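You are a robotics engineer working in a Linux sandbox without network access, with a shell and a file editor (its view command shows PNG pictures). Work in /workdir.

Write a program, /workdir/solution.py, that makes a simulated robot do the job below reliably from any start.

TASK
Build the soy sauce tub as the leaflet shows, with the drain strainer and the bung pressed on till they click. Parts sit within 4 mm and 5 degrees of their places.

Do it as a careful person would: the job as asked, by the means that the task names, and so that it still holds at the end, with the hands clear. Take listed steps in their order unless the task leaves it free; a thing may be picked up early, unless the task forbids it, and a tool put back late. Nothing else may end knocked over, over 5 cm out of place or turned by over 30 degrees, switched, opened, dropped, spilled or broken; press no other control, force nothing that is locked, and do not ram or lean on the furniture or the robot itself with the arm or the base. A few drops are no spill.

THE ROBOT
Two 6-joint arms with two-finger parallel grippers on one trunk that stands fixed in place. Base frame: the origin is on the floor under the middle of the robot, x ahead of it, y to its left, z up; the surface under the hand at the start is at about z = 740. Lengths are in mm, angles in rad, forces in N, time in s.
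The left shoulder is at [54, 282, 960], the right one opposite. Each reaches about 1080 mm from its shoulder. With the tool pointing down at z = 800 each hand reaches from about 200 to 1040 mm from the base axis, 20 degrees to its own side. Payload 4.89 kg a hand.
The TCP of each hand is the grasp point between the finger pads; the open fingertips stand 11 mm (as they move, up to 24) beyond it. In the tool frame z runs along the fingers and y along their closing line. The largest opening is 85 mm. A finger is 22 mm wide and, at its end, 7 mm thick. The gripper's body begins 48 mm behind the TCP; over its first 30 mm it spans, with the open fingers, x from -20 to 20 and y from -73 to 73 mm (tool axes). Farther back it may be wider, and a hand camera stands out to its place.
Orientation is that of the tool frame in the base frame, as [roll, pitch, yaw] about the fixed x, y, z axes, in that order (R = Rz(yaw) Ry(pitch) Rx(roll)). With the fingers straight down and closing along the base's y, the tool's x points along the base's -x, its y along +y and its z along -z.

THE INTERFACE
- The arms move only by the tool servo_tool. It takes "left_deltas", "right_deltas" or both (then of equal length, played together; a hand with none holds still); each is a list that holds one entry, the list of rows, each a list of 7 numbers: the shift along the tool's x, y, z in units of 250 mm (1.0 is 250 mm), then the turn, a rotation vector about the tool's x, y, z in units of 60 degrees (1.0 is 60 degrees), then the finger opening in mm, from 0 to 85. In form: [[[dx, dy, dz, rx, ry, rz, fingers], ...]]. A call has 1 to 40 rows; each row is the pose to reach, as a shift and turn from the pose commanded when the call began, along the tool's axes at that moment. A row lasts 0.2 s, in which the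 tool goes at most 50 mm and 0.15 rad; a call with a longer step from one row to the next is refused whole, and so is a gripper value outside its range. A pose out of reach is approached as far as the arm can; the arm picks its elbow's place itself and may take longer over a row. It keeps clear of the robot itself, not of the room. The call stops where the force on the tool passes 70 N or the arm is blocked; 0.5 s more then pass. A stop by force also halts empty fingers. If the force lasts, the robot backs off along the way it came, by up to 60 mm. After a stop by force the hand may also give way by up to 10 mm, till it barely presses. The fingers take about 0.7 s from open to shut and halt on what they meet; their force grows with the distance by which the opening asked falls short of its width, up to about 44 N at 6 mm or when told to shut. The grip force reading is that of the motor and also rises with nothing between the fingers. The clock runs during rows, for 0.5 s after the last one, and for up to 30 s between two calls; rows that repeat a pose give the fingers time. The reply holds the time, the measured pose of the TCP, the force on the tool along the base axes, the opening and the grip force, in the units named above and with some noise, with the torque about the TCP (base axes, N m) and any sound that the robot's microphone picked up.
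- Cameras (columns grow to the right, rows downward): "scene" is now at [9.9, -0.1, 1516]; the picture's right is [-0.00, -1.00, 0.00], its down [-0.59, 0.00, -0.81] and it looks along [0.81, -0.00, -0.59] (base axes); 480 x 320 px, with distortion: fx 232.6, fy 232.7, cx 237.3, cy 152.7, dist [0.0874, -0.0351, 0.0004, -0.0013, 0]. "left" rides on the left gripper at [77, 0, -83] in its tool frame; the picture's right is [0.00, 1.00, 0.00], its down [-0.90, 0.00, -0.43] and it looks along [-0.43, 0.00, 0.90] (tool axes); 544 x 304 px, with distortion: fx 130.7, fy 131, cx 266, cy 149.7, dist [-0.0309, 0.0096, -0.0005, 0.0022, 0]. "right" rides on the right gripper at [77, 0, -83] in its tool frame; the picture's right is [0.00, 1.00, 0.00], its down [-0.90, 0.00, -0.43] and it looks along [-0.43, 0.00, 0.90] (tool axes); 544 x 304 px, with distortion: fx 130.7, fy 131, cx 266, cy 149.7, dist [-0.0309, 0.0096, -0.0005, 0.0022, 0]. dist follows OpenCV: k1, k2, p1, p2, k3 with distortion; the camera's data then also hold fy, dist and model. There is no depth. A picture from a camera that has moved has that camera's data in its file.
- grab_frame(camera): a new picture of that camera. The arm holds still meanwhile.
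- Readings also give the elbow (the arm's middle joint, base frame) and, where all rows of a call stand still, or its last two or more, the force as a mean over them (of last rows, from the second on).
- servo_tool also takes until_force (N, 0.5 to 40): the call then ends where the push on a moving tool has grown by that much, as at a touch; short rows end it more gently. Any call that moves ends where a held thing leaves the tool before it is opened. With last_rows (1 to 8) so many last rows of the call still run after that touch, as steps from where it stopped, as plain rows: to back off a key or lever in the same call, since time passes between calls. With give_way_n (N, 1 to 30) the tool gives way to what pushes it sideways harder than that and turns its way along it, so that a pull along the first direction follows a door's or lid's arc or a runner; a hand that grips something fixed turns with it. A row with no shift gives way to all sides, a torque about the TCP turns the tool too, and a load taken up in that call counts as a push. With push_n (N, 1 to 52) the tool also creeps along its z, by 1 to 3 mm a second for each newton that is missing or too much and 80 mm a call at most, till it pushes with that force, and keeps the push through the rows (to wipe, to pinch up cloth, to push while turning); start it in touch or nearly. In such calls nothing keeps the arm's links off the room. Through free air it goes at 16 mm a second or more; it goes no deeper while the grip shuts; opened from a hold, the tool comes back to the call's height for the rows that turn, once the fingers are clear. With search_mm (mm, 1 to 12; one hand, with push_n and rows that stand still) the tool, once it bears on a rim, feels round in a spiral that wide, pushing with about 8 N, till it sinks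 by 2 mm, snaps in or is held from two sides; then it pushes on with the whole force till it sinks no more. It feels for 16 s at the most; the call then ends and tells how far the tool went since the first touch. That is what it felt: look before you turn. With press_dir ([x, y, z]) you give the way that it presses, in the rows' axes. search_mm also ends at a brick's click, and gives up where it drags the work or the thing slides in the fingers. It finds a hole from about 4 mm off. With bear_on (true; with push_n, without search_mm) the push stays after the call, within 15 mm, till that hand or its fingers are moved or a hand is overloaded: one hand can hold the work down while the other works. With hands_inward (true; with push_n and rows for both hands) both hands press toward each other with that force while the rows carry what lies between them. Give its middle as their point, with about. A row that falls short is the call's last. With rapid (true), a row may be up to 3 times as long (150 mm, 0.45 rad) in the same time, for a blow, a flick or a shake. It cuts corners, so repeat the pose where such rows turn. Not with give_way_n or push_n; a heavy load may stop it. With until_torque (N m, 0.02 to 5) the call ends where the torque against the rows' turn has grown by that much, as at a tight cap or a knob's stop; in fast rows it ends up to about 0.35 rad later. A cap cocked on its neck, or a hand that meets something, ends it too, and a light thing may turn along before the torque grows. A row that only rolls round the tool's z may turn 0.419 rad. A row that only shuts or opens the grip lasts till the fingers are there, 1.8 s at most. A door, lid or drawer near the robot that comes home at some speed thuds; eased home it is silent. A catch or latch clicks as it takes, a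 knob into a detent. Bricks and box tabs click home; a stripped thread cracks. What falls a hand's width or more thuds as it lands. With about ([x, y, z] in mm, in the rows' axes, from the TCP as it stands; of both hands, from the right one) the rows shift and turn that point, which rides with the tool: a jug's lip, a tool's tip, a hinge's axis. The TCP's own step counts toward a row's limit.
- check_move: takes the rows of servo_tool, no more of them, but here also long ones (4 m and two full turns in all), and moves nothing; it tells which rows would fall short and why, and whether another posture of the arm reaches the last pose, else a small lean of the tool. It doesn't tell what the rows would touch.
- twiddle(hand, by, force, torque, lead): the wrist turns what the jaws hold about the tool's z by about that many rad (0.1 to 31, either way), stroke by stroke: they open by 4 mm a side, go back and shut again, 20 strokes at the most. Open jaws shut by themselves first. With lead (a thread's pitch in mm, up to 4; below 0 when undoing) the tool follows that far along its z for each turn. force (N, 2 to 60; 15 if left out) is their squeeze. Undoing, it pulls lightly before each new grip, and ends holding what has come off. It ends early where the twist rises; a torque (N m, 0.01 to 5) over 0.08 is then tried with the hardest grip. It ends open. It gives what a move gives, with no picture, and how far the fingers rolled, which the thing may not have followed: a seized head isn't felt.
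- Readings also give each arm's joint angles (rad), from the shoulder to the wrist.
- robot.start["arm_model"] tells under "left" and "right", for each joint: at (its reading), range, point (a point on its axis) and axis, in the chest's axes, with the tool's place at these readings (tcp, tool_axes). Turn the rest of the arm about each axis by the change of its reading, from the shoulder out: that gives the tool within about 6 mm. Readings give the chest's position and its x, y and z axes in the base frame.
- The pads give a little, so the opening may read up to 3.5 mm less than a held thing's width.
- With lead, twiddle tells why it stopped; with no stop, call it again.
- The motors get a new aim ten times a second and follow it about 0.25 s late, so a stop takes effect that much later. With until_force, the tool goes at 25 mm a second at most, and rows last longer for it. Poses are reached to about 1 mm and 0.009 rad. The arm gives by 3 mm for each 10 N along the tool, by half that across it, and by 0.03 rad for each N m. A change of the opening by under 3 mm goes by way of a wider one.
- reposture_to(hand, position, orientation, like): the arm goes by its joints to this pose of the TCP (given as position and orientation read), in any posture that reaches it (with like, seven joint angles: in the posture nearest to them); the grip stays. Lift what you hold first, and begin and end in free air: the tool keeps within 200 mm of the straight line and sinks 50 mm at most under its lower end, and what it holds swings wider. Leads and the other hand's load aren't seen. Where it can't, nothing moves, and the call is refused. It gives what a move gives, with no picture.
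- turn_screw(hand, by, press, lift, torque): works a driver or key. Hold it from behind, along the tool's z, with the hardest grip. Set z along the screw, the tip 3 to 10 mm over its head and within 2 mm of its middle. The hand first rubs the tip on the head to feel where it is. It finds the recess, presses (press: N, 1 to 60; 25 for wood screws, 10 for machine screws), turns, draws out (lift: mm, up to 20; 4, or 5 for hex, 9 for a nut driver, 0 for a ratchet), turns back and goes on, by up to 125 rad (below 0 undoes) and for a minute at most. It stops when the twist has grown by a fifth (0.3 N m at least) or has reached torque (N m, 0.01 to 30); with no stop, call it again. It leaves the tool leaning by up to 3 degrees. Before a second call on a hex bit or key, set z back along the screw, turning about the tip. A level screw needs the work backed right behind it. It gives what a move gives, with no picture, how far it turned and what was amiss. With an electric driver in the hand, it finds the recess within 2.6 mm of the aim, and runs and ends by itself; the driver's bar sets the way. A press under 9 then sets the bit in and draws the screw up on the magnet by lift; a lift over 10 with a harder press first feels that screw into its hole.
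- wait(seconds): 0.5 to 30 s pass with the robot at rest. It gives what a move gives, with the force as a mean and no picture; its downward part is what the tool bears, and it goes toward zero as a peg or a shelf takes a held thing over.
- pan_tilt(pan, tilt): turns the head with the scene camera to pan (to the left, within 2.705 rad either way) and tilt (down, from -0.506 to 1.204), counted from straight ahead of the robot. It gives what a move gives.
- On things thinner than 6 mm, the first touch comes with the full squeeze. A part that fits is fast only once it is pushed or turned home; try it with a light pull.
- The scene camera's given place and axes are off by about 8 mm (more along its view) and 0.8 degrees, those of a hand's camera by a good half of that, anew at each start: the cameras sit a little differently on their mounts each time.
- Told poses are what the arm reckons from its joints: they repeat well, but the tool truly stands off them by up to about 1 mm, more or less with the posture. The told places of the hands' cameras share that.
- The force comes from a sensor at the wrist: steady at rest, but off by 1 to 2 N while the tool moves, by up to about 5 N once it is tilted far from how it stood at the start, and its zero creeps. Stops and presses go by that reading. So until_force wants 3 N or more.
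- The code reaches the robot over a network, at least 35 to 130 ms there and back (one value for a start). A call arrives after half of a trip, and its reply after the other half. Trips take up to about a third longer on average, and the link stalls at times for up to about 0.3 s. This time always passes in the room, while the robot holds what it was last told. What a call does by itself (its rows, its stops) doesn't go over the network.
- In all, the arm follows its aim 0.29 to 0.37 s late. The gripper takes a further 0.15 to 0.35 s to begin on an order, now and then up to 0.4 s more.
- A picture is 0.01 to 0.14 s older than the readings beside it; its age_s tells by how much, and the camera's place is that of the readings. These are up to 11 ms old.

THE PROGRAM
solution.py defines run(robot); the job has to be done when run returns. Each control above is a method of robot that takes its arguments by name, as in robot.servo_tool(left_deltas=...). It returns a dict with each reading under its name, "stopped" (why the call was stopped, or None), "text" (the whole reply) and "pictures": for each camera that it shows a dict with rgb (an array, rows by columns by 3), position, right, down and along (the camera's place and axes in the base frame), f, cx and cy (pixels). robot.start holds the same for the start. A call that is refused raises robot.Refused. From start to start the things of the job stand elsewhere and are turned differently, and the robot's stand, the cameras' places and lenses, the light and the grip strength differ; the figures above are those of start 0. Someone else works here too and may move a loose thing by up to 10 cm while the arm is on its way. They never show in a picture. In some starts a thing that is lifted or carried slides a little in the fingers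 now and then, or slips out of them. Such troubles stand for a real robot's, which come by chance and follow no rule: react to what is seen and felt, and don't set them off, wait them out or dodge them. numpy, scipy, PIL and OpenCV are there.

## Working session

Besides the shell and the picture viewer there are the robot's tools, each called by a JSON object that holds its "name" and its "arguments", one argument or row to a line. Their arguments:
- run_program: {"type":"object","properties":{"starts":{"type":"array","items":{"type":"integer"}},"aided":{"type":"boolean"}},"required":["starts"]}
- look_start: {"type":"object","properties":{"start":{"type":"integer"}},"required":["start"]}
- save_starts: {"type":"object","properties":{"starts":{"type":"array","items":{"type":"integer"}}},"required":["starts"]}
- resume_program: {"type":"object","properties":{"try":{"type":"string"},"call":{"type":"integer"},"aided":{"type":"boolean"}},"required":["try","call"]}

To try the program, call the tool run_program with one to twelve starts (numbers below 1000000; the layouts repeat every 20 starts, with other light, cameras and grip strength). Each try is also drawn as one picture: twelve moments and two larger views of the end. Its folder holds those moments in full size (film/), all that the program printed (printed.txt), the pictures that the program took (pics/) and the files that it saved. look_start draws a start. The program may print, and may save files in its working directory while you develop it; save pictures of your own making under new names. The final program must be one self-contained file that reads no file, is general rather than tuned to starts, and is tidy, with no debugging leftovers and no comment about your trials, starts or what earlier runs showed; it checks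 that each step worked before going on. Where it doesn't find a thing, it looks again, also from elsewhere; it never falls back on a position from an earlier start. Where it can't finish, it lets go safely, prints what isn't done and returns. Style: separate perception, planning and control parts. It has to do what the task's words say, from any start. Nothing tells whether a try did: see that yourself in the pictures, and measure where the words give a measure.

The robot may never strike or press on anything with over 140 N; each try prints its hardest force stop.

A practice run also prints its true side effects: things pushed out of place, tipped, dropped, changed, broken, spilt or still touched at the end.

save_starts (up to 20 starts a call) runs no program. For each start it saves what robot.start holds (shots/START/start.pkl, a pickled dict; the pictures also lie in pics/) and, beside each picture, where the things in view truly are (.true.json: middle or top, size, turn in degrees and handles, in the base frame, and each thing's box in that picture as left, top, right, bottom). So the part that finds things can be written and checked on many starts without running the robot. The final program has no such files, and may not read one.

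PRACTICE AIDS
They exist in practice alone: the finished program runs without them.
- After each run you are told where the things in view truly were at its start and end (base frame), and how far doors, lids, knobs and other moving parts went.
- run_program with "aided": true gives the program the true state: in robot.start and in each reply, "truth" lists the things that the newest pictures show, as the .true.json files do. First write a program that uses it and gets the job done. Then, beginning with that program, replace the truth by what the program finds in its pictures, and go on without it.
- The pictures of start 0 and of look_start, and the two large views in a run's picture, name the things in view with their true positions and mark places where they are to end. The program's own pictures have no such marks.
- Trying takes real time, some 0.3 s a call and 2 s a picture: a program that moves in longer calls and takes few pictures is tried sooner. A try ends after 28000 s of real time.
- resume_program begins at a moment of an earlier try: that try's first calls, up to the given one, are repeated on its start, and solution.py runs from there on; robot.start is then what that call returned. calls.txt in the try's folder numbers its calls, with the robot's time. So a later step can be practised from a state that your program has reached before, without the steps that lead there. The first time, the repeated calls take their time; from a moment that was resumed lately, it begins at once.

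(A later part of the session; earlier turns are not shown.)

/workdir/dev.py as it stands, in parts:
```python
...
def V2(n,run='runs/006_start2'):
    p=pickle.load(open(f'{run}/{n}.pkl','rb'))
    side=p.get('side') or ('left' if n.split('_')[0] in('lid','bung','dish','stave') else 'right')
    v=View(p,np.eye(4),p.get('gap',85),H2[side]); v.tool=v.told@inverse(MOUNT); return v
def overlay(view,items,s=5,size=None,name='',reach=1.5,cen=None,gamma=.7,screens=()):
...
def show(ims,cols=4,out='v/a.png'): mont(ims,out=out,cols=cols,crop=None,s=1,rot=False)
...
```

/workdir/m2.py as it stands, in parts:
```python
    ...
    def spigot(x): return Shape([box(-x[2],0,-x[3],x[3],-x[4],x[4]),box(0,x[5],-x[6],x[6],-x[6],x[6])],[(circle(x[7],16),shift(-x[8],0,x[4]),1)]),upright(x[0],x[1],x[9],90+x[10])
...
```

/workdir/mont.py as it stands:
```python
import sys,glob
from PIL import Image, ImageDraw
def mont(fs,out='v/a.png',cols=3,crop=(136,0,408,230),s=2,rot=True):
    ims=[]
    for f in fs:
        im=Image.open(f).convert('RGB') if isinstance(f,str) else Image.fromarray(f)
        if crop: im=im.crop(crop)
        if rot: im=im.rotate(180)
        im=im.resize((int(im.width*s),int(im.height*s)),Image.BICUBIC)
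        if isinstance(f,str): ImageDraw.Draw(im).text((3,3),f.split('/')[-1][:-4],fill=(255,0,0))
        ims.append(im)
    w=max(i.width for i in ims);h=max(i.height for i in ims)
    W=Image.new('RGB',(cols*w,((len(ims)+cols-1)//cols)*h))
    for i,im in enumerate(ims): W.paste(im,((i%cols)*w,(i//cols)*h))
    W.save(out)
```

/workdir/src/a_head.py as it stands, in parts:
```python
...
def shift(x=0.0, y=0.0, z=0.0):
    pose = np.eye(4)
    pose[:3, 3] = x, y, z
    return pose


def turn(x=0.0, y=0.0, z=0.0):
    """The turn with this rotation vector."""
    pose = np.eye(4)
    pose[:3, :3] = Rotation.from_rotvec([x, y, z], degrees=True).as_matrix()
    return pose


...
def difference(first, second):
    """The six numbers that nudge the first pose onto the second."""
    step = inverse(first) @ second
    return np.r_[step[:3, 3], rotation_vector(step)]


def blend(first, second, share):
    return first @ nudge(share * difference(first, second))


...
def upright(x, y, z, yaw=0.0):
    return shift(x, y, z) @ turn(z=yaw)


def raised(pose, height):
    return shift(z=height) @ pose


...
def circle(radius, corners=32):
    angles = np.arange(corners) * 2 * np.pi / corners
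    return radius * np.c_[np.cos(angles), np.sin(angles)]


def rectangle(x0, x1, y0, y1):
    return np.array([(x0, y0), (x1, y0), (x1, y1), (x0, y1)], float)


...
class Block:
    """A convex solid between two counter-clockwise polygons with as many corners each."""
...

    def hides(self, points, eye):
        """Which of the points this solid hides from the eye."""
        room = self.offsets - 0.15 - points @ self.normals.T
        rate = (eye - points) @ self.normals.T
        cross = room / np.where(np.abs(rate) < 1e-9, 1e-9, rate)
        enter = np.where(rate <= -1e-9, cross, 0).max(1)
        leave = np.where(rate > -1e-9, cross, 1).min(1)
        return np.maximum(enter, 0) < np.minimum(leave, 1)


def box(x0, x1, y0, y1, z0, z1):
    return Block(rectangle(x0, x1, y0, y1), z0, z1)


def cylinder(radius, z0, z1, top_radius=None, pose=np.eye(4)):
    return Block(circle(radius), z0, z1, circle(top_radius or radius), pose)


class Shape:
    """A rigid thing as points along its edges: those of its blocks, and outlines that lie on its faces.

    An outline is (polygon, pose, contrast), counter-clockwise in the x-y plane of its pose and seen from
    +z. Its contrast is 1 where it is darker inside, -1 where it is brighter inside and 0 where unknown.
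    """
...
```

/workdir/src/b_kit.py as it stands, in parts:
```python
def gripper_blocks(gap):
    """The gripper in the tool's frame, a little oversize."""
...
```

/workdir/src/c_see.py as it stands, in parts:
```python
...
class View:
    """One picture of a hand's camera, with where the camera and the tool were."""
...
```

View /workdir/start0/pics/000_scene.png

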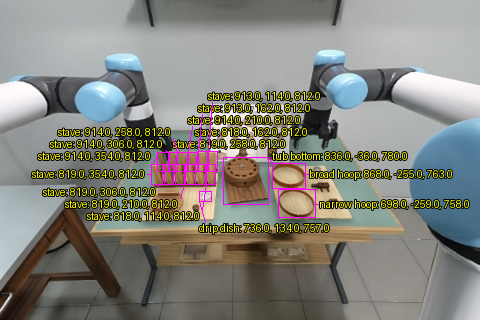

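```bash
cd /workdir; cat > t1.py <<'E'
from dev import *
r='runs/007_start2'
ims=[]
for k in (0,2):
    v=V2(f'ten{k}',r)
    tool=upright(700,0,1010,-90+45*k)@turn(y=180)
    B=gripper_blocks(15)+[box(57,97,-21,21,-110,-75),cylinder(40,-300,-140)]
    v.gripper=[]
    ims.append(overlay(v,[(Shape(B,spacing=5),tool)],s=3,size=(520,520),cen=[700,0,1050]))
show(ims,2)
print(pickle.load(open('shots/0/start.pkl','rb'))['arm_model']['left'])
for s in range(0,20,3):
    d=pickle.load(open(f'shots/{s}/start.pkl','rb')); print(d['chest position'],d['left_position'],d['right_position'])
print(d.keys())
E
python t1.py
```

```text
{'at': [0.04712, 0.13177, 0.0, 1.5961, 1.7284, 1.57027, 0.04712], 'range': [[-2.96706, 2.96706], [-1.65806, 1.95477], [0.0, 0.0], [0.03491, 2.86234], [-1.15192, 4.76475], [-2.96706, 2.96706], [-3.05433, 3.05433]], 'point': [[60.0, 420.0, 0.0], [53.5, 282.2, 0.0], [53.5, 282.2, 0.0], [115.5, 410.4, 421.3], [502.2, 392.2, 359.9], [496.3, 265.3, 359.9], [596.2, 260.6, 260.0]], 'axis': [[0.0, 0.0, -1.0], [0.047, 0.9989, 0.0], [0.0, 0.0, 0.0], [0.047, 0.9989, 0.0], [-0.047, -0.9989, 0.0], [0.9989, -0.047, 0.0004], [-0.0004, 0.0005, 1.0]], 'slides': [False, False, False, False, False, False, False], 'tcp': [596.2, 260.5, 117.9], 'tool_axes': [[-1.0, 0.0, -0.0004], [0.0, 1.0, -0.0005], [0.0004, -0.0005, -1.0]]}
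[-0.1, 0.2, 960.0] [596.3, 260.4, 1078.2] [671.8, -257.0, 1067.4]
[-0.1, -0.1, 960.0] [691.2, 401.7, 1003.9] [539.8, -148.8, 1103.6]
[-0.1, -0.1, 960.1] [641.8, 323.7, 1026.0] [576.7, -202.8, 1057.5]
[-0.0, 0.0, 960.0] [671.3, 284.1, 1017.4] [531.6, -178.4, 1084.9]
[0.0, 0.0, 959.8] [527.8, 290.0, 1039.8] [516.5, -217.4, 1071.5]
[0.1, -0.1, 960.1] [665.1, 332.6, 1064.7] [617.9, -214.2, 1048.7]
[-0.0, -0.2, 960.1] [606.7, 296.8, 1040.7] [510.1, -232.2, 1087.0]
dict_keys(['stopped', 'text', 'time_s', 'left_position', 'left_orientation', 'left_force', 'left_wrist_torque', 'left_finger_gap', 'left_gripper_force', 'left_joint angles', 'left_elbow', 'right_position', 'right_orientation', 'right_force', 'right_wrist_torque', 'right_finger_gap', 'right_gripper_force', 'right_joint angles', 'right_elbow', 'chest position', 'chest axes', 'head pan, tilt', 'pictures', 'arm_model'])
```

View /workdir/v/a.png

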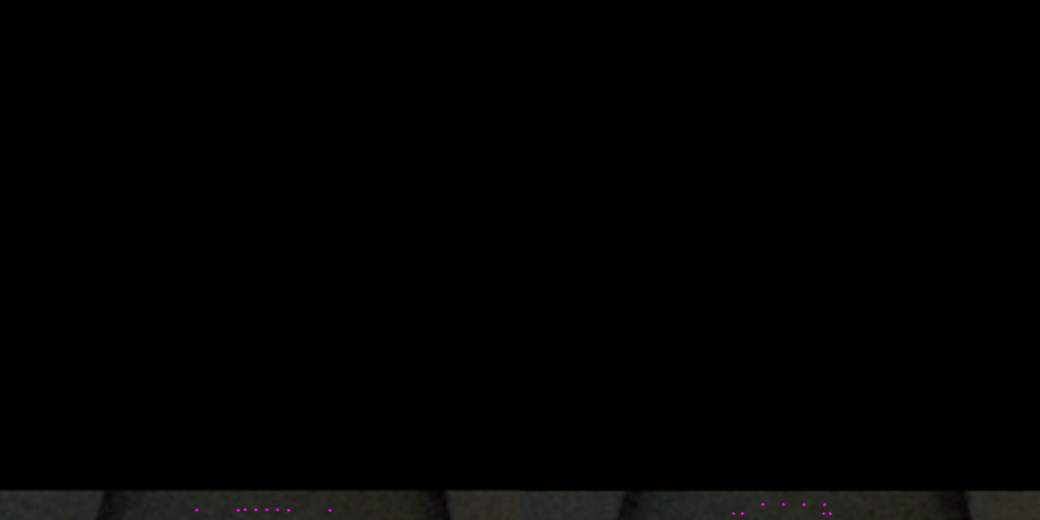

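```bash
cd /workdir; python - <<'E'
s=open('src/a_head.py').read()
s=s.replace('''    def hides(self, points, eye):
        """Which of the points this solid hides from the eye."""''','''    def skin(self, spacing):
        """Points over the whole surface, about that far apart."""
        def patch(a, b, c, d):
            u = np.linspace(0, 1, 2 + int(max(np.linalg.norm(b - a), np.linalg.norm(d - c)) / spacing))
            v = np.linspace(0, 1, 2 + int(max(np.linalg.norm(c - a), np.linalg.norm(d - b)) / spacing))
            near, far = a + np.outer(u, b - a), c + np.outer(u, d - c)
            return (near + v[:, None, None] * (far - near)).reshape(-1, 3)

        low, high, count = self.low, self.high, len(self.low)
        patches = [patch(low[i - 1], low[i], high[i - 1], high[i]) for i in range(count)]
        patches += [patch(cap[i], cap[i + 1], cap[-1 - i], cap[-2 - i])
                    for cap in (low, high) for i in range((count - 1) // 2)]
        points = np.vstack(patches)
        return points[np.unique(np.round(points / spacing * 1.5), axis=0, return_index=True)[1]]

    def hides(self, points, eye):
        """Which of the points this solid hides from the eye."""''')
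s=s.replace('''def cylinder(radius, z0, z1, top_radius=None, pose=np.eye(4)):
    return Block(circle(radius), z0, z1, circle(top_radius or radius), pose)
''','''def cylinder(radius, z0, z1, top_radius=None, pose=np.eye(4)):
    return Block(circle(radius), z0, z1, circle(top_radius or radius), pose)


def ring(inner, outer, z0, z1, pose=np.eye(4), pieces=32):
    inside, outside = circle(inner, pieces), circle(outer, pieces)
    return [Block(np.array([inside[i - 1], outside[i - 1], outside[i], inside[i]]), z0, z1, pose=pose)
            for i in range(pieces)]
''')
open('src/a_head.py','w').write(s)
E
cat > src/b_kit.py <<'E'


# ======================================================================================================
# The kit and the hand
# ======================================================================================================

TABLE, TRAY = 740.0, 750.0
BOARD_TOP, DRUM_TOP, STAVE_STEP, STAVE_TOP = 14.0, 72.0, 82.0, 110.0
SLOT_RADIUS, DISH_PLACE, DRUM_RADIUS, SPIGOT_HEIGHT = 64.0, -120.5, 83.0, 44.0


def slot_pose(angle):
    """Where a stave stands in the tub; angle 0 is opposite the spigot."""
    return turn(z=angle) @ shift(SLOT_RADIUS, 0, DRUM_TOP)


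MORTISES = [(rectangle(-5.5, 5.5, -10.5, 10.5), slot_pose(angle), 1) for angle in range(0, 360, 30)]
SPIGOT_HOLE = (rectangle(-7, 7, -7, 7), shift(-DRUM_RADIUS, 0, SPIGOT_HEIGHT) @ turn(y=-90), 1)
TUB = Shape([box(-160, 88, -88, 88, 0, BOARD_TOP), cylinder(DRUM_RADIUS, BOARD_TOP, DRUM_TOP),
             cylinder(8, DRUM_TOP, 81)] + ring(22.7, 25.8, BOARD_TOP, 17.3, shift(DISH_PLACE), 16),
            MORTISES + [SPIGOT_HOLE], spacing=3)


class Grip:
    """A way to hold a part: the fingers close across `width` round `middle`, along one of the `headings`
    in the part's x-y plane, and their tips go no lower than `low`."""

    def __init__(self, width, low, middle=(0, 0), headings=range(0, 360, 15), room=14, max_lean=50):
        self.width, self.low, self.middle, self.headings = width, low, middle, headings
        self.opening, self.max_lean = width + room, max_lean

    def tools(self):
        """The tool's possible poses in the part's frame."""
        for lean in range(-self.max_lean, self.max_lean + 1, 5):
            rise = 11 * abs(np.sin(np.radians(lean)))
            back = finger_length(self.width) - (9 - rise) / np.cos(np.radians(lean))
            for angle in self.headings:
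                yield upright(*self.middle, self.low + 9, angle - 90) @ turn(y=180 + lean) @ shift(z=-back)


class Kind:
    """A sort of part. Its origin is where it rests when built in; `symmetry` is the least turn about z
    that leaves it the same, 0 for a round part."""

    def __init__(self, name, shape, grips, symmetry):
        self.name, self.shape, self.grips, self.symmetry = name, shape, grips, symmetry
        self.skin = np.vstack([block.skin(5) for block in shape.blocks])


def stave_section(apex, corner, half_width):
    bulge = corner + 0.75 * (apex - corner)
    return np.array([(-5.8, -15.2), (corner, -half_width), (bulge, -half_width / 2), (apex, 0),
                     (bulge, half_width / 2), (corner, half_width), (-5.8, 15.2)])


STAVE = Kind("stave", Shape([Block(stave_section(10, 7.5, 18.4), 0, STAVE_STEP),
                             Block(stave_section(6, 3.6, 17.3), STAVE_STEP, STAVE_TOP),
                             box(-5, 5, -10, 10, -14, 0)]),
             [Grip(12, STAVE_STEP + 3, headings=(0, 180), room=12)], 360)
STRAINER = Kind("drain strainer", Shape([cylinder(18, 0, 22), cylinder(18, 22, 26.5, 15.7)]), [Grip(36, 4)], 0)
DISH = Kind("drip dish", Shape([cylinder(19, 0, 14, 24)], [(circle(21.5), shift(z=14), 0)]), [Grip(48, 6)], 0)
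SPIGOT = Kind("spigot", Shape([box(-48, 0, -11, 11, -10, 10), box(0, 30, -6.5, 6.5, -6.5, 6.5)],
                              [(circle(5.5, 16), shift(-20, 0, 10), 1)]),
              [Grip(22, -7, (-28, 0), (90, 270))], 360)
KEY = Kind("spigot key", Shape([box(-5, 5, -16, 16, 0, 18)], hidden=[cylinder(5, -16, 0)]),
           [Grip(10, 3, headings=(0, 180))], 180)
BROAD_HOOP = Kind("broad hoop", Shape(ring(75, 78, 0, 26), spacing=4),
                  [Grip(3, 16, 76.5 * point, (angle, angle + 180), 10, 20)
                   for angle, point in zip(range(0, 360, 15), circle(1, 24))], 0)
NARROW_HOOP = Kind("narrow hoop", Shape(ring(70.5, 73.5, 0, 16), spacing=4),
                   [Grip(3, 8, 72 * point, (angle, angle + 180), 10, 20)
                    for angle, point in zip(range(0, 360, 15), circle(1, 24))], 0)
LID = Kind("lid", Shape([cylinder(55, -7, 0), cylinder(70, 0, 8), box(36, 48, -45, 45, 8, 24),
                         box(-48, -36, -45, 45, 8, 24)], [(circle(8, 16), shift(z=8), 0)], spacing=3),
           [Grip(12, 10, (x, 0), (0, 180)) for x in (-42, 42)], 180)
BUNG = Kind("bung", Shape([cylinder(8, -14, 0), cylinder(14, 0, 13.5), cylinder(14, 13.5, 16.5, 11)]),
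            [Grip(28, 3)], 0)


def finger_length(gap):
    """How far the fingertips stand beyond the TCP at this opening."""
    return np.interp(gap, [0, 10, 20, 30, 40, 50, 60, 70, 85], [24, 24, 23.5, 22.6, 21.4, 19.9, 17.9, 15.5, 11])


def gripper_blocks(gap):
    """The gripper in the tool's frame, a little oversize."""
    half, tip = gap / 2, finger_length(gap)
    blocks = [box(-22, 22, -75, 75, -140, -46)]
    for side in (1, -1):
        pose = turn(z=90 - 90 * side)
        blocks.append(Block(rectangle(-12.5, 12.5, half - 0.5, half + 11), -48, tip + 1, pose=pose))
        blocks.append(Block(rectangle(-21, 21, max(half - 25, 0), half + 45), -48, tip - 38,
                            rectangle(-15, 15, half + 1, half + 24), pose))
    return blocks
E
cat > src/e_arm.py <<'E'


# ======================================================================================================
# Control
# ======================================================================================================

class Arm:
    """One arm: the pose it was last told to take (aim), and what it reads."""

    def __init__(self, robot, side):
        self.robot, self.side = robot, side
        self.mount_error = np.zeros(6)
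        self.read(robot.start)
        self.aim, self.adrift = self.pose, False
        self.opening = float(np.clip(self.gap, 0, 85))

    def read(self, reply):
        self.reply = reply
        self.pose = shift(*reply[self.side + "_position"])
        self.pose[:3, :3] = Rotation.from_euler("xyz", reply[self.side + "_orientation"]).as_matrix()
        self.force = np.array(reply[self.side + "_force"])
        self.gap = reply[self.side + "_finger_gap"]

    def rows(self, poses):
        steps = [difference(self.aim, pose) for pose in poses]
        return [[*(step[:3] / 250).tolist(), *(step[3:] / 60).tolist(), float(self.opening)] for step in steps]

    def send(self, poses, **options):
        """Plays one row for each pose; tells whether the call ran to its end."""
        self.read(self.robot.servo_tool(**{self.side + "_deltas": [self.rows(poses)]}, **options))
        finished = self.reply["stopped"] is None
        self.aim = poses[-1]
        if not finished or "push_n" in options:
            self.aim, self.adrift = self.pose, True
        return finished

    def follow(self, poses, **options):
        """Plays any number of rows, in as few calls as the interface allows."""
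        poses = list(poses)
        while poses:
            count = 1
            while count < min(len(poses), 40) and np.linalg.norm(difference(self.aim, poses[count])[3:]) < 160:
                count += 1
            if not self.send(poses[:count], **options):
                return False
            poses = poses[count:]
        return True

    def move(self, *goals, step=40.0, rest=0, **options):
        """Goes straight from goal to goal, by at most `step` mm a row."""
        poses = [self.aim]
        for goal in goals:
            start, six = poses[-1], difference(poses[-1], goal)
            poses += [blend(start, goal, share) for share in eased(six[:3], six[3:], step)]
        return self.follow(poses[1:] + poses[-1:] * rest, **options)

    def set_fingers(self, opening):
        self.opening = opening
        self.send([self.aim] * 2)

    def look(self):
        picture = self.robot.grab_frame(camera=self.side)["pictures"][self.side]
        return View(picture, self.pose, self.gap, self.mount_error)


def eased(way, angles, step):
    """Shares of a move, one for each row, that start and end gently."""
    count = int(np.ceil(1.5 * max(np.linalg.norm(way) / step, np.linalg.norm(angles) / 7.5, 0.1)))
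    shares = np.arange(1, count + 1) / count
    return shares * shares * (3 - 2 * shares)
E
cat > build.sh <<'E'
#!/bin/bash
cd /workdir; cat src/[a-y]_*.py ${1:-src/z_run.py} > solution.py; python -m py_compile solution.py && wc -l solution.py
E
chmod +x build.sh; mkdir -p x
cat > x/lib.py <<'E'

import pickle
np.set_printoptions(precision=2,suppress=True,linewidth=170)
DOWN=turn(y=180)
def keep(arm,name):
    pic=arm.robot.grab_frame(camera=arm.side)['pictures'][arm.side]; pic['side']=arm.side; pic['gap']=arm.gap; pic['tool']=arm.pose
    pickle.dump(pic,open(name+'.pkl','wb'))
def extra(arm):
    return ' | '.join(l for l in arm.reply['text'].split('\n') if not l.startswith(('left_','right_','time_s','chest','head','truth')))[:400]
def say(arm,name,ref=None):
    d=arm.pose[:3,3]-(ref if ref is not None else arm.aim)[:3,3]
    print(name,'t%.0f'%arm.reply['time_s'],'d',d,'f',arm.force,'gap',arm.gap,arm.reply['stopped'],extra(arm))
E
cat > x/e5.py <<'E'
def tool_for(kind,pose,lean,ang,g=0):
    grip=kind.grips[g]; rise=11*abs(np.sin(np.radians(lean))); back=finger_length(grip.width)-(9-rise)/np.cos(np.radians(lean))
    return upright(*grip.middle,grip.low+9,ang-90)@turn(y=180+lean)@shift(z=-back)
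def run(robot):
    L,R=Arm(robot,'left'),Arm(robot,'right')
    L.move(upright(650,40,1000,0)@DOWN)
    R.move(upright(650,-150,1060,90)@turn(y=-60)@DOWN, upright(650,-100,1030,90)@turn(y=-70)@DOWN)
    for yaw,gap in ((0,85),(0,50),(0,15),(-90,15),(-90,40),(-90,85)):
        L.opening=gap; L.move(upright(650,40,1000,yaw)@DOWN,rest=5); say(L,'g'); keep(R,f'g{yaw}_{gap}'); print(L.pose[:3,3])
    L.move(upright(600,450,1050)@DOWN)
    R.move(upright(650,-250,1000)@DOWN)
    tub=upright(860.1,-33.15,740,-5.15)
    # strainer
    G=tool_for(STRAINER,None,-20,90); src=upright(903.7,-413.3,750,0); dst=upright(860.1,-33.15,812,25)
    R.opening=50; R.move(raised(src@G,80),src@G,rest=1); say(R,'at strainer')
    R.set_fingers(0); say(R,'shut')
    R.move(raised(src@G,130),rest=2); say(R,'lifted'); keep(R,'st_held')
    R.move(raised(dst@G,60),raised(dst@G,16),rest=2); say(R,'over'); keep(R,'st_over')
    R.move(raised(dst@G,-3),step=2,until_force=5); say(R,'touch',dst@G)
    down=list(map(float,-R.pose[2,:3]))
    for n in (10,20,30,40,50):
        R.send([R.aim]*10,push_n=n,press_dir=down); say(R,f'push{n}',dst@G)
    R.set_fingers(50); say(R,'open',dst@G); R.move(raised(dst@G,50),rest=1); keep(R,'st_done')
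    R.move(upright(700,-250,1000)@DOWN)
E
cat x/lib.py x/e5.py > x/cur.py; ./build.sh x/cur.py; python -c "
from dev import *
print(len(TUB.points),len(STAVE.shape.points),len(STAVE.skin),len(LID.skin))
G=list(STRAINER.grips[0].tools()); print(len(G))
print(upright(0,0,0,0)@turn(y=160))"
```

```text
556 solution.py
1864 563 651 4070
504
[[-0.94  0.    0.34  0.  ]
 [ 0.    1.    0.    0.  ]
 [-0.34  0.   -0.94  0.  ]
 [ 0.    0.    0.    1.  ]]
```

{"name": "run_program", "arguments": {
  "starts": [2]
}}

```text
start 2: the program ran to its end; ended at 72 s after 32 calls; force stops 0; side effects: none; picture: runs/008_start2/film.png
truly, at the start (base frame, mm): tub bottom middle [824.0, -30.0, 780.0], turned -95.0 degrees; stave middle [820.0, 355.0, 812.0], turned -90.0 degrees; stave middle [820.0, 307.0, 812.0], turned -90.0 degrees; stave middle [820.0, 259.0, 812.0], turned -90.0 degrees; stave middle [820.0, 211.0, 812.0], turned -90.0 degrees; stave middle [820.0, 163.0, 812.0], turned -90.0 degrees; stave middle [820.0, 115.0, 812.0], turned -90.0 degrees; stave middle [915.0, 355.0, 812.0], turned -90.0 degrees; stave middle [915.0, 307.0, 812.0], turned -90.0 degrees; stave middle [915.0, 259.0, 812.0], turned -90.0 degrees; stave middle [915.0, 211.0, 812.0], turned -90.0 degrees; stave middle [915.0, 163.0, 812.0], turned -90.0 degrees; stave middle [915.0, 115.0, 812.0], turned -90.0 degrees; broad hoop middle [871.0, -263.0, 763.0], turned -90.0 degrees; narrow hoop middle [701.0, -263.0, 758.0], turned -90.0 degrees; drip dish middle [738.0, 135.0, 757.0], turned -90.0 degrees
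truly, at the end (base frame, mm): tub bottom middle [824.0, -30.0, 780.0], turned -95.0 degrees; stave middle [820.0, 355.0, 812.0], turned -90.0 degrees; stave middle [820.0, 307.0, 812.0], turned -90.0 degrees; stave middle [820.0, 259.0, 812.0], turned -90.0 degrees; stave middle [820.0, 211.0, 812.0], turned -90.0 degrees; stave middle [820.0, 163.0, 812.0], turned -90.0 degrees; stave middle [820.0, 115.0, 812.0], turned -90.0 degrees; stave middle [915.0, 355.0, 812.0], turned -90.0 degrees; stave middle [915.0, 307.0, 812.0], turned -90.0 degrees; stave middle [915.0, 259.0, 812.0], turned -90.0 degrees; stave middle [915.0, 211.0, 812.0], turned -90.0 degrees; stave middle [915.0, 163.0, 812.0], turned -90.0 degrees; stave middle [915.0, 115.0, 812.0], turned -90.0 degrees; broad hoop middle [871.0, -263.0, 763.0], turned -90.0 degrees; narrow hoop middle [701.0, -263.0, 758.0], turned -90.0 degrees; drip dish middle [738.0, 135.0, 757.0], turned -90.0 degrees
0.3] f [-0.1  0.4 -0.4] gap 50.4 None left joints allow a turn about the tool's z of: [3.316, -2.618]
[ 650.2   39.9 1000.3]
g t15 d [ 0.2 -0.1  0.3] f [-0.4  0.5 -0.3] gap 15.1 None left joints allow a turn about the tool's z of: [3.316, -2.618]
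[ 650.2   39.9 1000.3]
g t21 d [ 0.1 -0.1  0.2] f [ 0.2  0.1 -0.2] gap 15.1 None left joints allow a turn about the tool's z of: [1.745, -4.189]
[ 650.1   39.9 1000.2]
g t23 d [ 0.1 -0.1  0.2] f [ 0.  -0.1 -0.2] gap 40.4 None left joints allow a turn about the tool's z of: [1.745, -4.189]
[ 650.1   39.9 1000.2]
g t26 d [ 0.1 -0.1  0.2] f [-0.1  0.2  0. ] gap 85.2 None left joints allow a turn about the tool's z of: [1.745, -4.189]
[ 650.1   39.9 1000.2]
at strainer t40 d [-0.82 -1.   -0.12] f [-0.8 -0.1  0. ] gap 50.4 None right joints allow a turn about the tool's z of: [3.142, -2.793]
shut t42 d [-0.82 -1.1   0.28] f [-0.8 -0.3  1. ] gap 36.0 None right joints allow a turn about the tool's z of: [3.142, -2.793]
lifted t44 d [-0.32 -1.1  -0.22] f [-0.7  0.3 -0.6] gap 36.0 None right joints allow a turn about the tool's z of: [3.142, -2.793]
over t48 d [ 0.05 -0.89 -0.32] f [-1.1  0.3  0.4] gap 35.5 None right joints allow a turn about the tool's z of: [3.142, -2.793]
touch t52 d [-0.45 -0.29 -0.02] f [-1.2  0.2 -1.1] gap 35.5 stopped in row 14 (right hand): the force on the tool changed by as much as was asked; the commanded pose now lies on the row's line, as far along as the tool got right joints allow a turn about the tool's z of: [3.142, -2.793] | heard: snap | stopped in row 14 (right hand): the force on the tool changed by as much as was asked; the commanded pose now lies on the row's line, as far along as the tool got
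push10 t54 d [-0.45 -0.29 -0.02] f [-3.3  1.5 10.2] gap 35.5 None right joints allow a turn about the tool's z of: [3.142, -2.793]
push20 t57 d [-0.55 -0.29 -0.12] f [-6.3 -1.8 20.9] gap 35.5 None right joints allow a turn about the tool's z of: [3.142, -2.793]
push30 t60 d [-0.55 -0.29 -0.52] f [-9.9 -2.8 29.5] gap 35.5 None right joints allow a turn about the tool's z of: [3.142, -2.793]
push40 t63 d [-0.35 -0.09 -2.92] f [-10.7  -1.7  39.5] gap 35.5 None right joints allow a turn about the tool's z of: [3.142, -2.793]
push50 t65 d [-0.35 -0.19 -2.92] f [-13.2  -2.6  51. ] gap 35.5 None right joints allow a turn about the tool's z of: [3.142, -2.793]
open t68 d [ 0.65 -0.29 -2.82] f [-0.8 -0.1  0.2] gap 49.6 None right joints allow a turn about the tool's z of: [3.142, -2.793] | heard: pop
```

```bash
cd /workdir; cat runs/008_start2/calls.txt | tail -22 | cut -c1-200; cat > t1.py <<'E'
from dev import *
r='runs/008_start2'
ims=[]
for n,yaw,gap in (('g0_85',0,85),('g0_15',0,15),('g-90_15',-90,15),('g-90_40',-90,40)):
    v=V2(n,r)
    tool=upright(650.2,39.9,1000.3,yaw)@turn(y=180)
    B=gripper_blocks(gap)+[box(57,97,-21,21,-110,-75),cylinder(40,-300,-140)]
    v.gripper=[]
    ims.append(overlay(v,[(Shape(B,spacing=5),tool)],s=3,size=(400,520),cen=[650,40,1090],gamma=.55))
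show(ims,4)
ims=[]
for n in ('st_over','st_done'):
    v=V2(n,r); ims.append(overlay(v,[(STRAINER.shape,upright(860.1,-33.15,812+(16 if n=='st_over' else 0)))],s=6,size=(500,400)))
show(ims,2,'v/b.png')
E
python t1.py
```

```text
11 23.3 s servo_tool
12 23.4 s grab_frame
13 26.1 s servo_tool
14 26.3 s grab_frame
15 30.6 s servo_tool
16 35.7 s servo_tool
17 40.1 s servo_tool
18 41.6 s servo_tool
19 43.7 s servo_tool
20 43.8 s grab_frame
21 48.4 s servo_tool
22 48.5 s grab_frame
23 51.8 s servo_tool
24 54.5 s servo_tool
25 57.3 s servo_tool
26 60.0 s servo_tool
27 62.7 s servo_tool
28 65.4 s servo_tool
29 67.8 s servo_tool
30 69.2 s servo_tool
31 69.3 s grab_frame
32 72.2 s servo_tool
```

View /workdir/v/a.png

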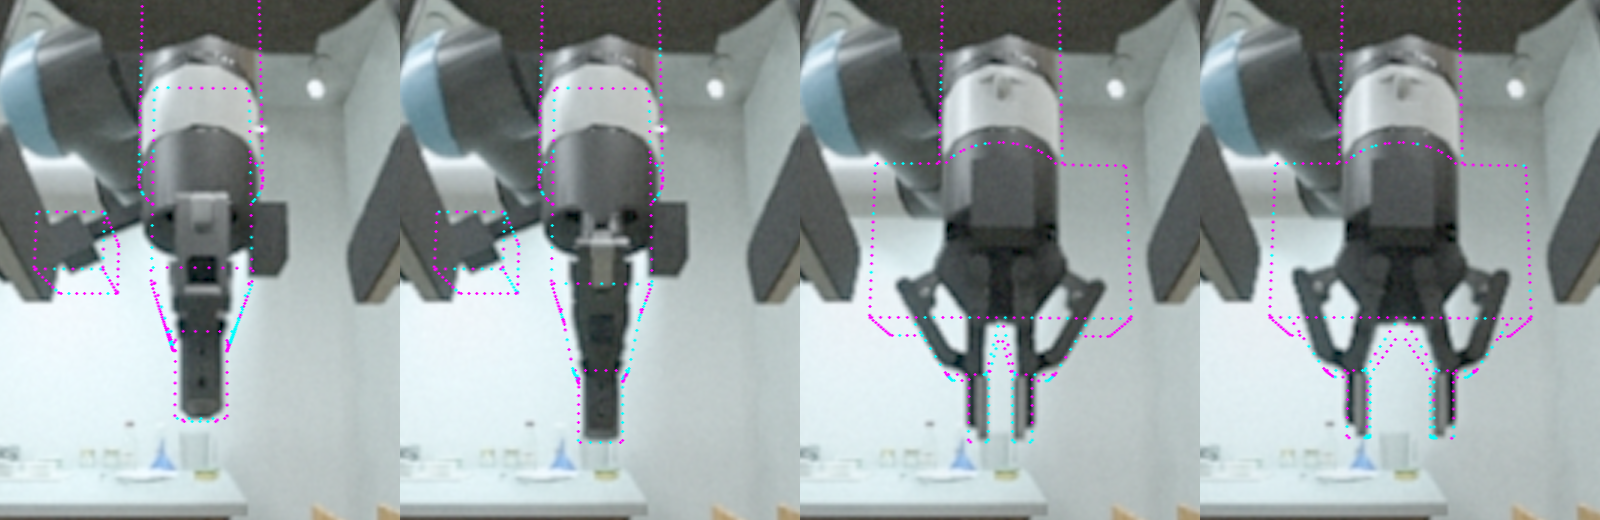

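View /workdir/v/b.png

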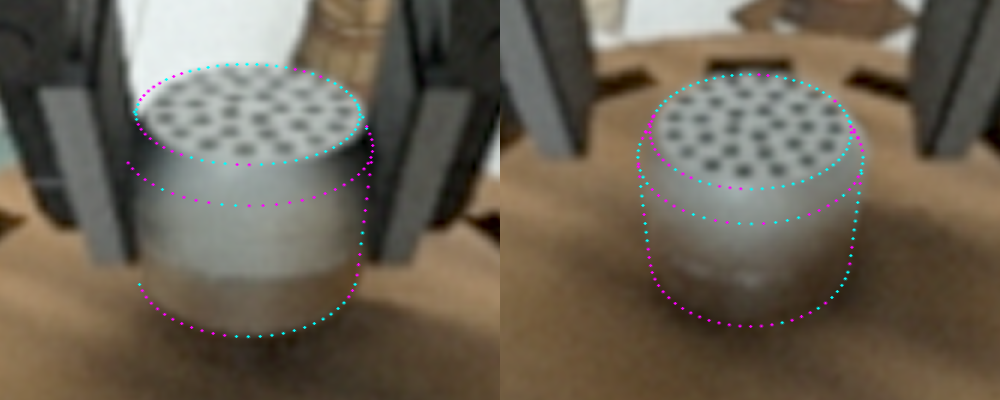

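```bash
cd /workdir; sed -i "s/'head','truth'))/'head','truth','left j','right j','stopped'))/; s/arm.reply\['stopped'\],extra/(arm.reply['stopped'] or '')[:60],extra/" x/lib.py; cat > x/e6.py <<'E'
def run(robot):
    R=Arm(robot,'right'); P=R.pose
    def pull(n):
        R.move(raised(R.aim,8),step=1,until_force=n); say(R,f'pull{n}',P)
    def press(n):
        R.move(raised(R.aim,-12),step=1,until_force=n); say(R,f'press{n}',P)
    R.set_fingers(0); say(R,'shut',P)
    pull(3); press(8); 
    R.set_fingers(50); say(R,'open',P); R.set_fingers(0); say(R,'shut',P)
    pull(3); pull(3); pull(3); pull(4); pull(4); pull(5); 
    R.move(raised(P,12)); press(3);press(3);press(3);press(3);press(5)
    R.set_fingers(50); say(R,'open',P)
E
cat x/lib.py x/e6.py > x/cur.py; ./build.sh x/cur.py
```

```text
544 solution.py
```

{"name": "resume_program", "arguments": {
  "try": "008_start2",
  "call": 29
}}

```text
start 2: the program ran to its end; ended at 108 s after 18 calls; force stops 0; side effects: none; picture: runs/009_start2/film.png
truly, at the start (base frame, mm): tub bottom middle [824.0, -30.0, 780.0], turned -95.0 degrees; stave middle [820.0, 355.0, 812.0], turned -90.0 degrees; stave middle [820.0, 307.0, 812.0], turned -90.0 degrees; stave middle [820.0, 259.0, 812.0], turned -90.0 degrees; stave middle [820.0, 211.0, 812.0], turned -90.0 degrees; stave middle [820.0, 163.0, 812.0], turned -90.0 degrees; stave middle [820.0, 115.0, 812.0], turned -90.0 degrees; stave middle [915.0, 355.0, 812.0], turned -90.0 degrees; stave middle [915.0, 307.0, 812.0], turned -90.0 degrees; stave middle [915.0, 259.0, 812.0], turned -90.0 degrees; stave middle [915.0, 211.0, 812.0], turned -90.0 degrees; stave middle [915.0, 163.0, 812.0], turned -90.0 degrees; stave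 middle [915.0, 115.0, 812.0], turned -90.0 degrees; broad hoop middle [871.0, -263.0, 763.0], turned -90.0 degrees; narrow hoop middle [701.0, -263.0, 758.0], turned -90.0 degrees; drip dish middle [738.0, 135.0, 757.0], turned -90.0 degrees
truly, at the end (base frame, mm): tub bottom middle [824.0, -30.0, 780.0], turned -95.0 degrees; stave middle [820.0, 355.0, 812.0], turned -90.0 degrees; stave middle [820.0, 307.0, 812.0], turned -90.0 degrees; stave middle [820.0, 259.0, 812.0], turned -90.0 degrees; stave middle [820.0, 211.0, 812.0], turned -90.0 degrees; stave middle [820.0, 163.0, 812.0], turned -90.0 degrees; stave middle [820.0, 115.0, 812.0], turned -90.0 degrees; stave middle [915.0, 355.0, 812.0], turned -90.0 degrees; stave middle [915.0, 307.0, 812.0], turned -90.0 degrees; stave middle [915.0, 259.0, 812.0], turned -90.0 degrees; stave middle [915.0, 211.0, 812.0], turned -90.0 degrees; stave middle [915.0, 163.0, 812.0], turned -90.0 degrees; stave middle [915.0, 115.0, 812.0], turned -90.0 degrees; broad hoop middle [871.0, -263.0, 763.0], turned -90.0 degrees; narrow hoop middle [701.0, -263.0, 758.0], turned -90.0 degrees; drip dish middle [738.0, 135.0, 757.0], turned -90.0 degrees
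shut t70 d [-0.8  0.1  0. ] f [-4.5  0.1  0.5] gap 35.5  heard: snap
pull3 t71 d [-0.8  0.1  0. ] f [-1.6  1.   1.1] gap 35.5 stopped in row 2 (right hand): the force on the tool changed 
press8 t74 d [-0.8  0.1  0. ] f [-0.4  0.3  0.2] gap 35.5 stopped in row 10 (right hand): the force on the tool change 
open t75 d [-0.8  0.1 -0.1] f [-0.5  0.4  0.7] gap 49.6  
shut t77 d [-0.9  0.   0. ] f [-1.  -0.4  0.4] gap 35.5  
pull3 t79 d [-0.8 -0.1  1. ] f [-0.9  0.9  1.5] gap 35.5 stopped in row 6 (right hand): the force on the tool changed heard: pop
pull3 t82 d [-0.7 -0.1  8.1] f [-1.4  0.6 -0.2] gap 35.5  
pull3 t85 d [-0.8 -0.1 16.5] f [-0.8 -0.1  0. ] gap 35.5  
pull4 t88 d [-0.7 -0.1 24.1] f [-1.4  0.6 -0.1] gap 35.5  
pull4 t92 d [-0.7 -0.1 32.3] f [-0.6  0.1 -0.5] gap 35.5  
pull5 t95 d [-0.5  0.  40.2] f [-0.8  0.5 -0.3] gap 35.5  
press3 t98 d [-0.2  0.   6.8] f [-2.1 -0.1  1. ] gap 35.5 stopped in row 10 (right hand): the force on the tool change 
press3 t102 d [-0.9  0.1  0. ] f [-5.1  0.1  0. ] gap 35.5 stopped in row 14 (right hand): the force on the tool change heard: snap
press3 t104 d [-0.9  0.1  0. ] f [-1.5  0.8  1.2] gap 35.5 stopped in row 6 (right hand): the force on the tool changed 
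press3 t105 d [-0.9  0.1  0. ] f [-1.   0.3  1.2] gap 35.5 stopped in row 2 (right hand): the force on the tool changed 
press5 t107 d [-0.9  0.1  0. ] f [-1.   0.5  0.4] gap 35.5 stopped in row 6 (right hand): the force on the tool changed 
open t108 d [ 0.2 -0.1 -0.1] f [-0.8  0.7  0.6] gap 49.6
```

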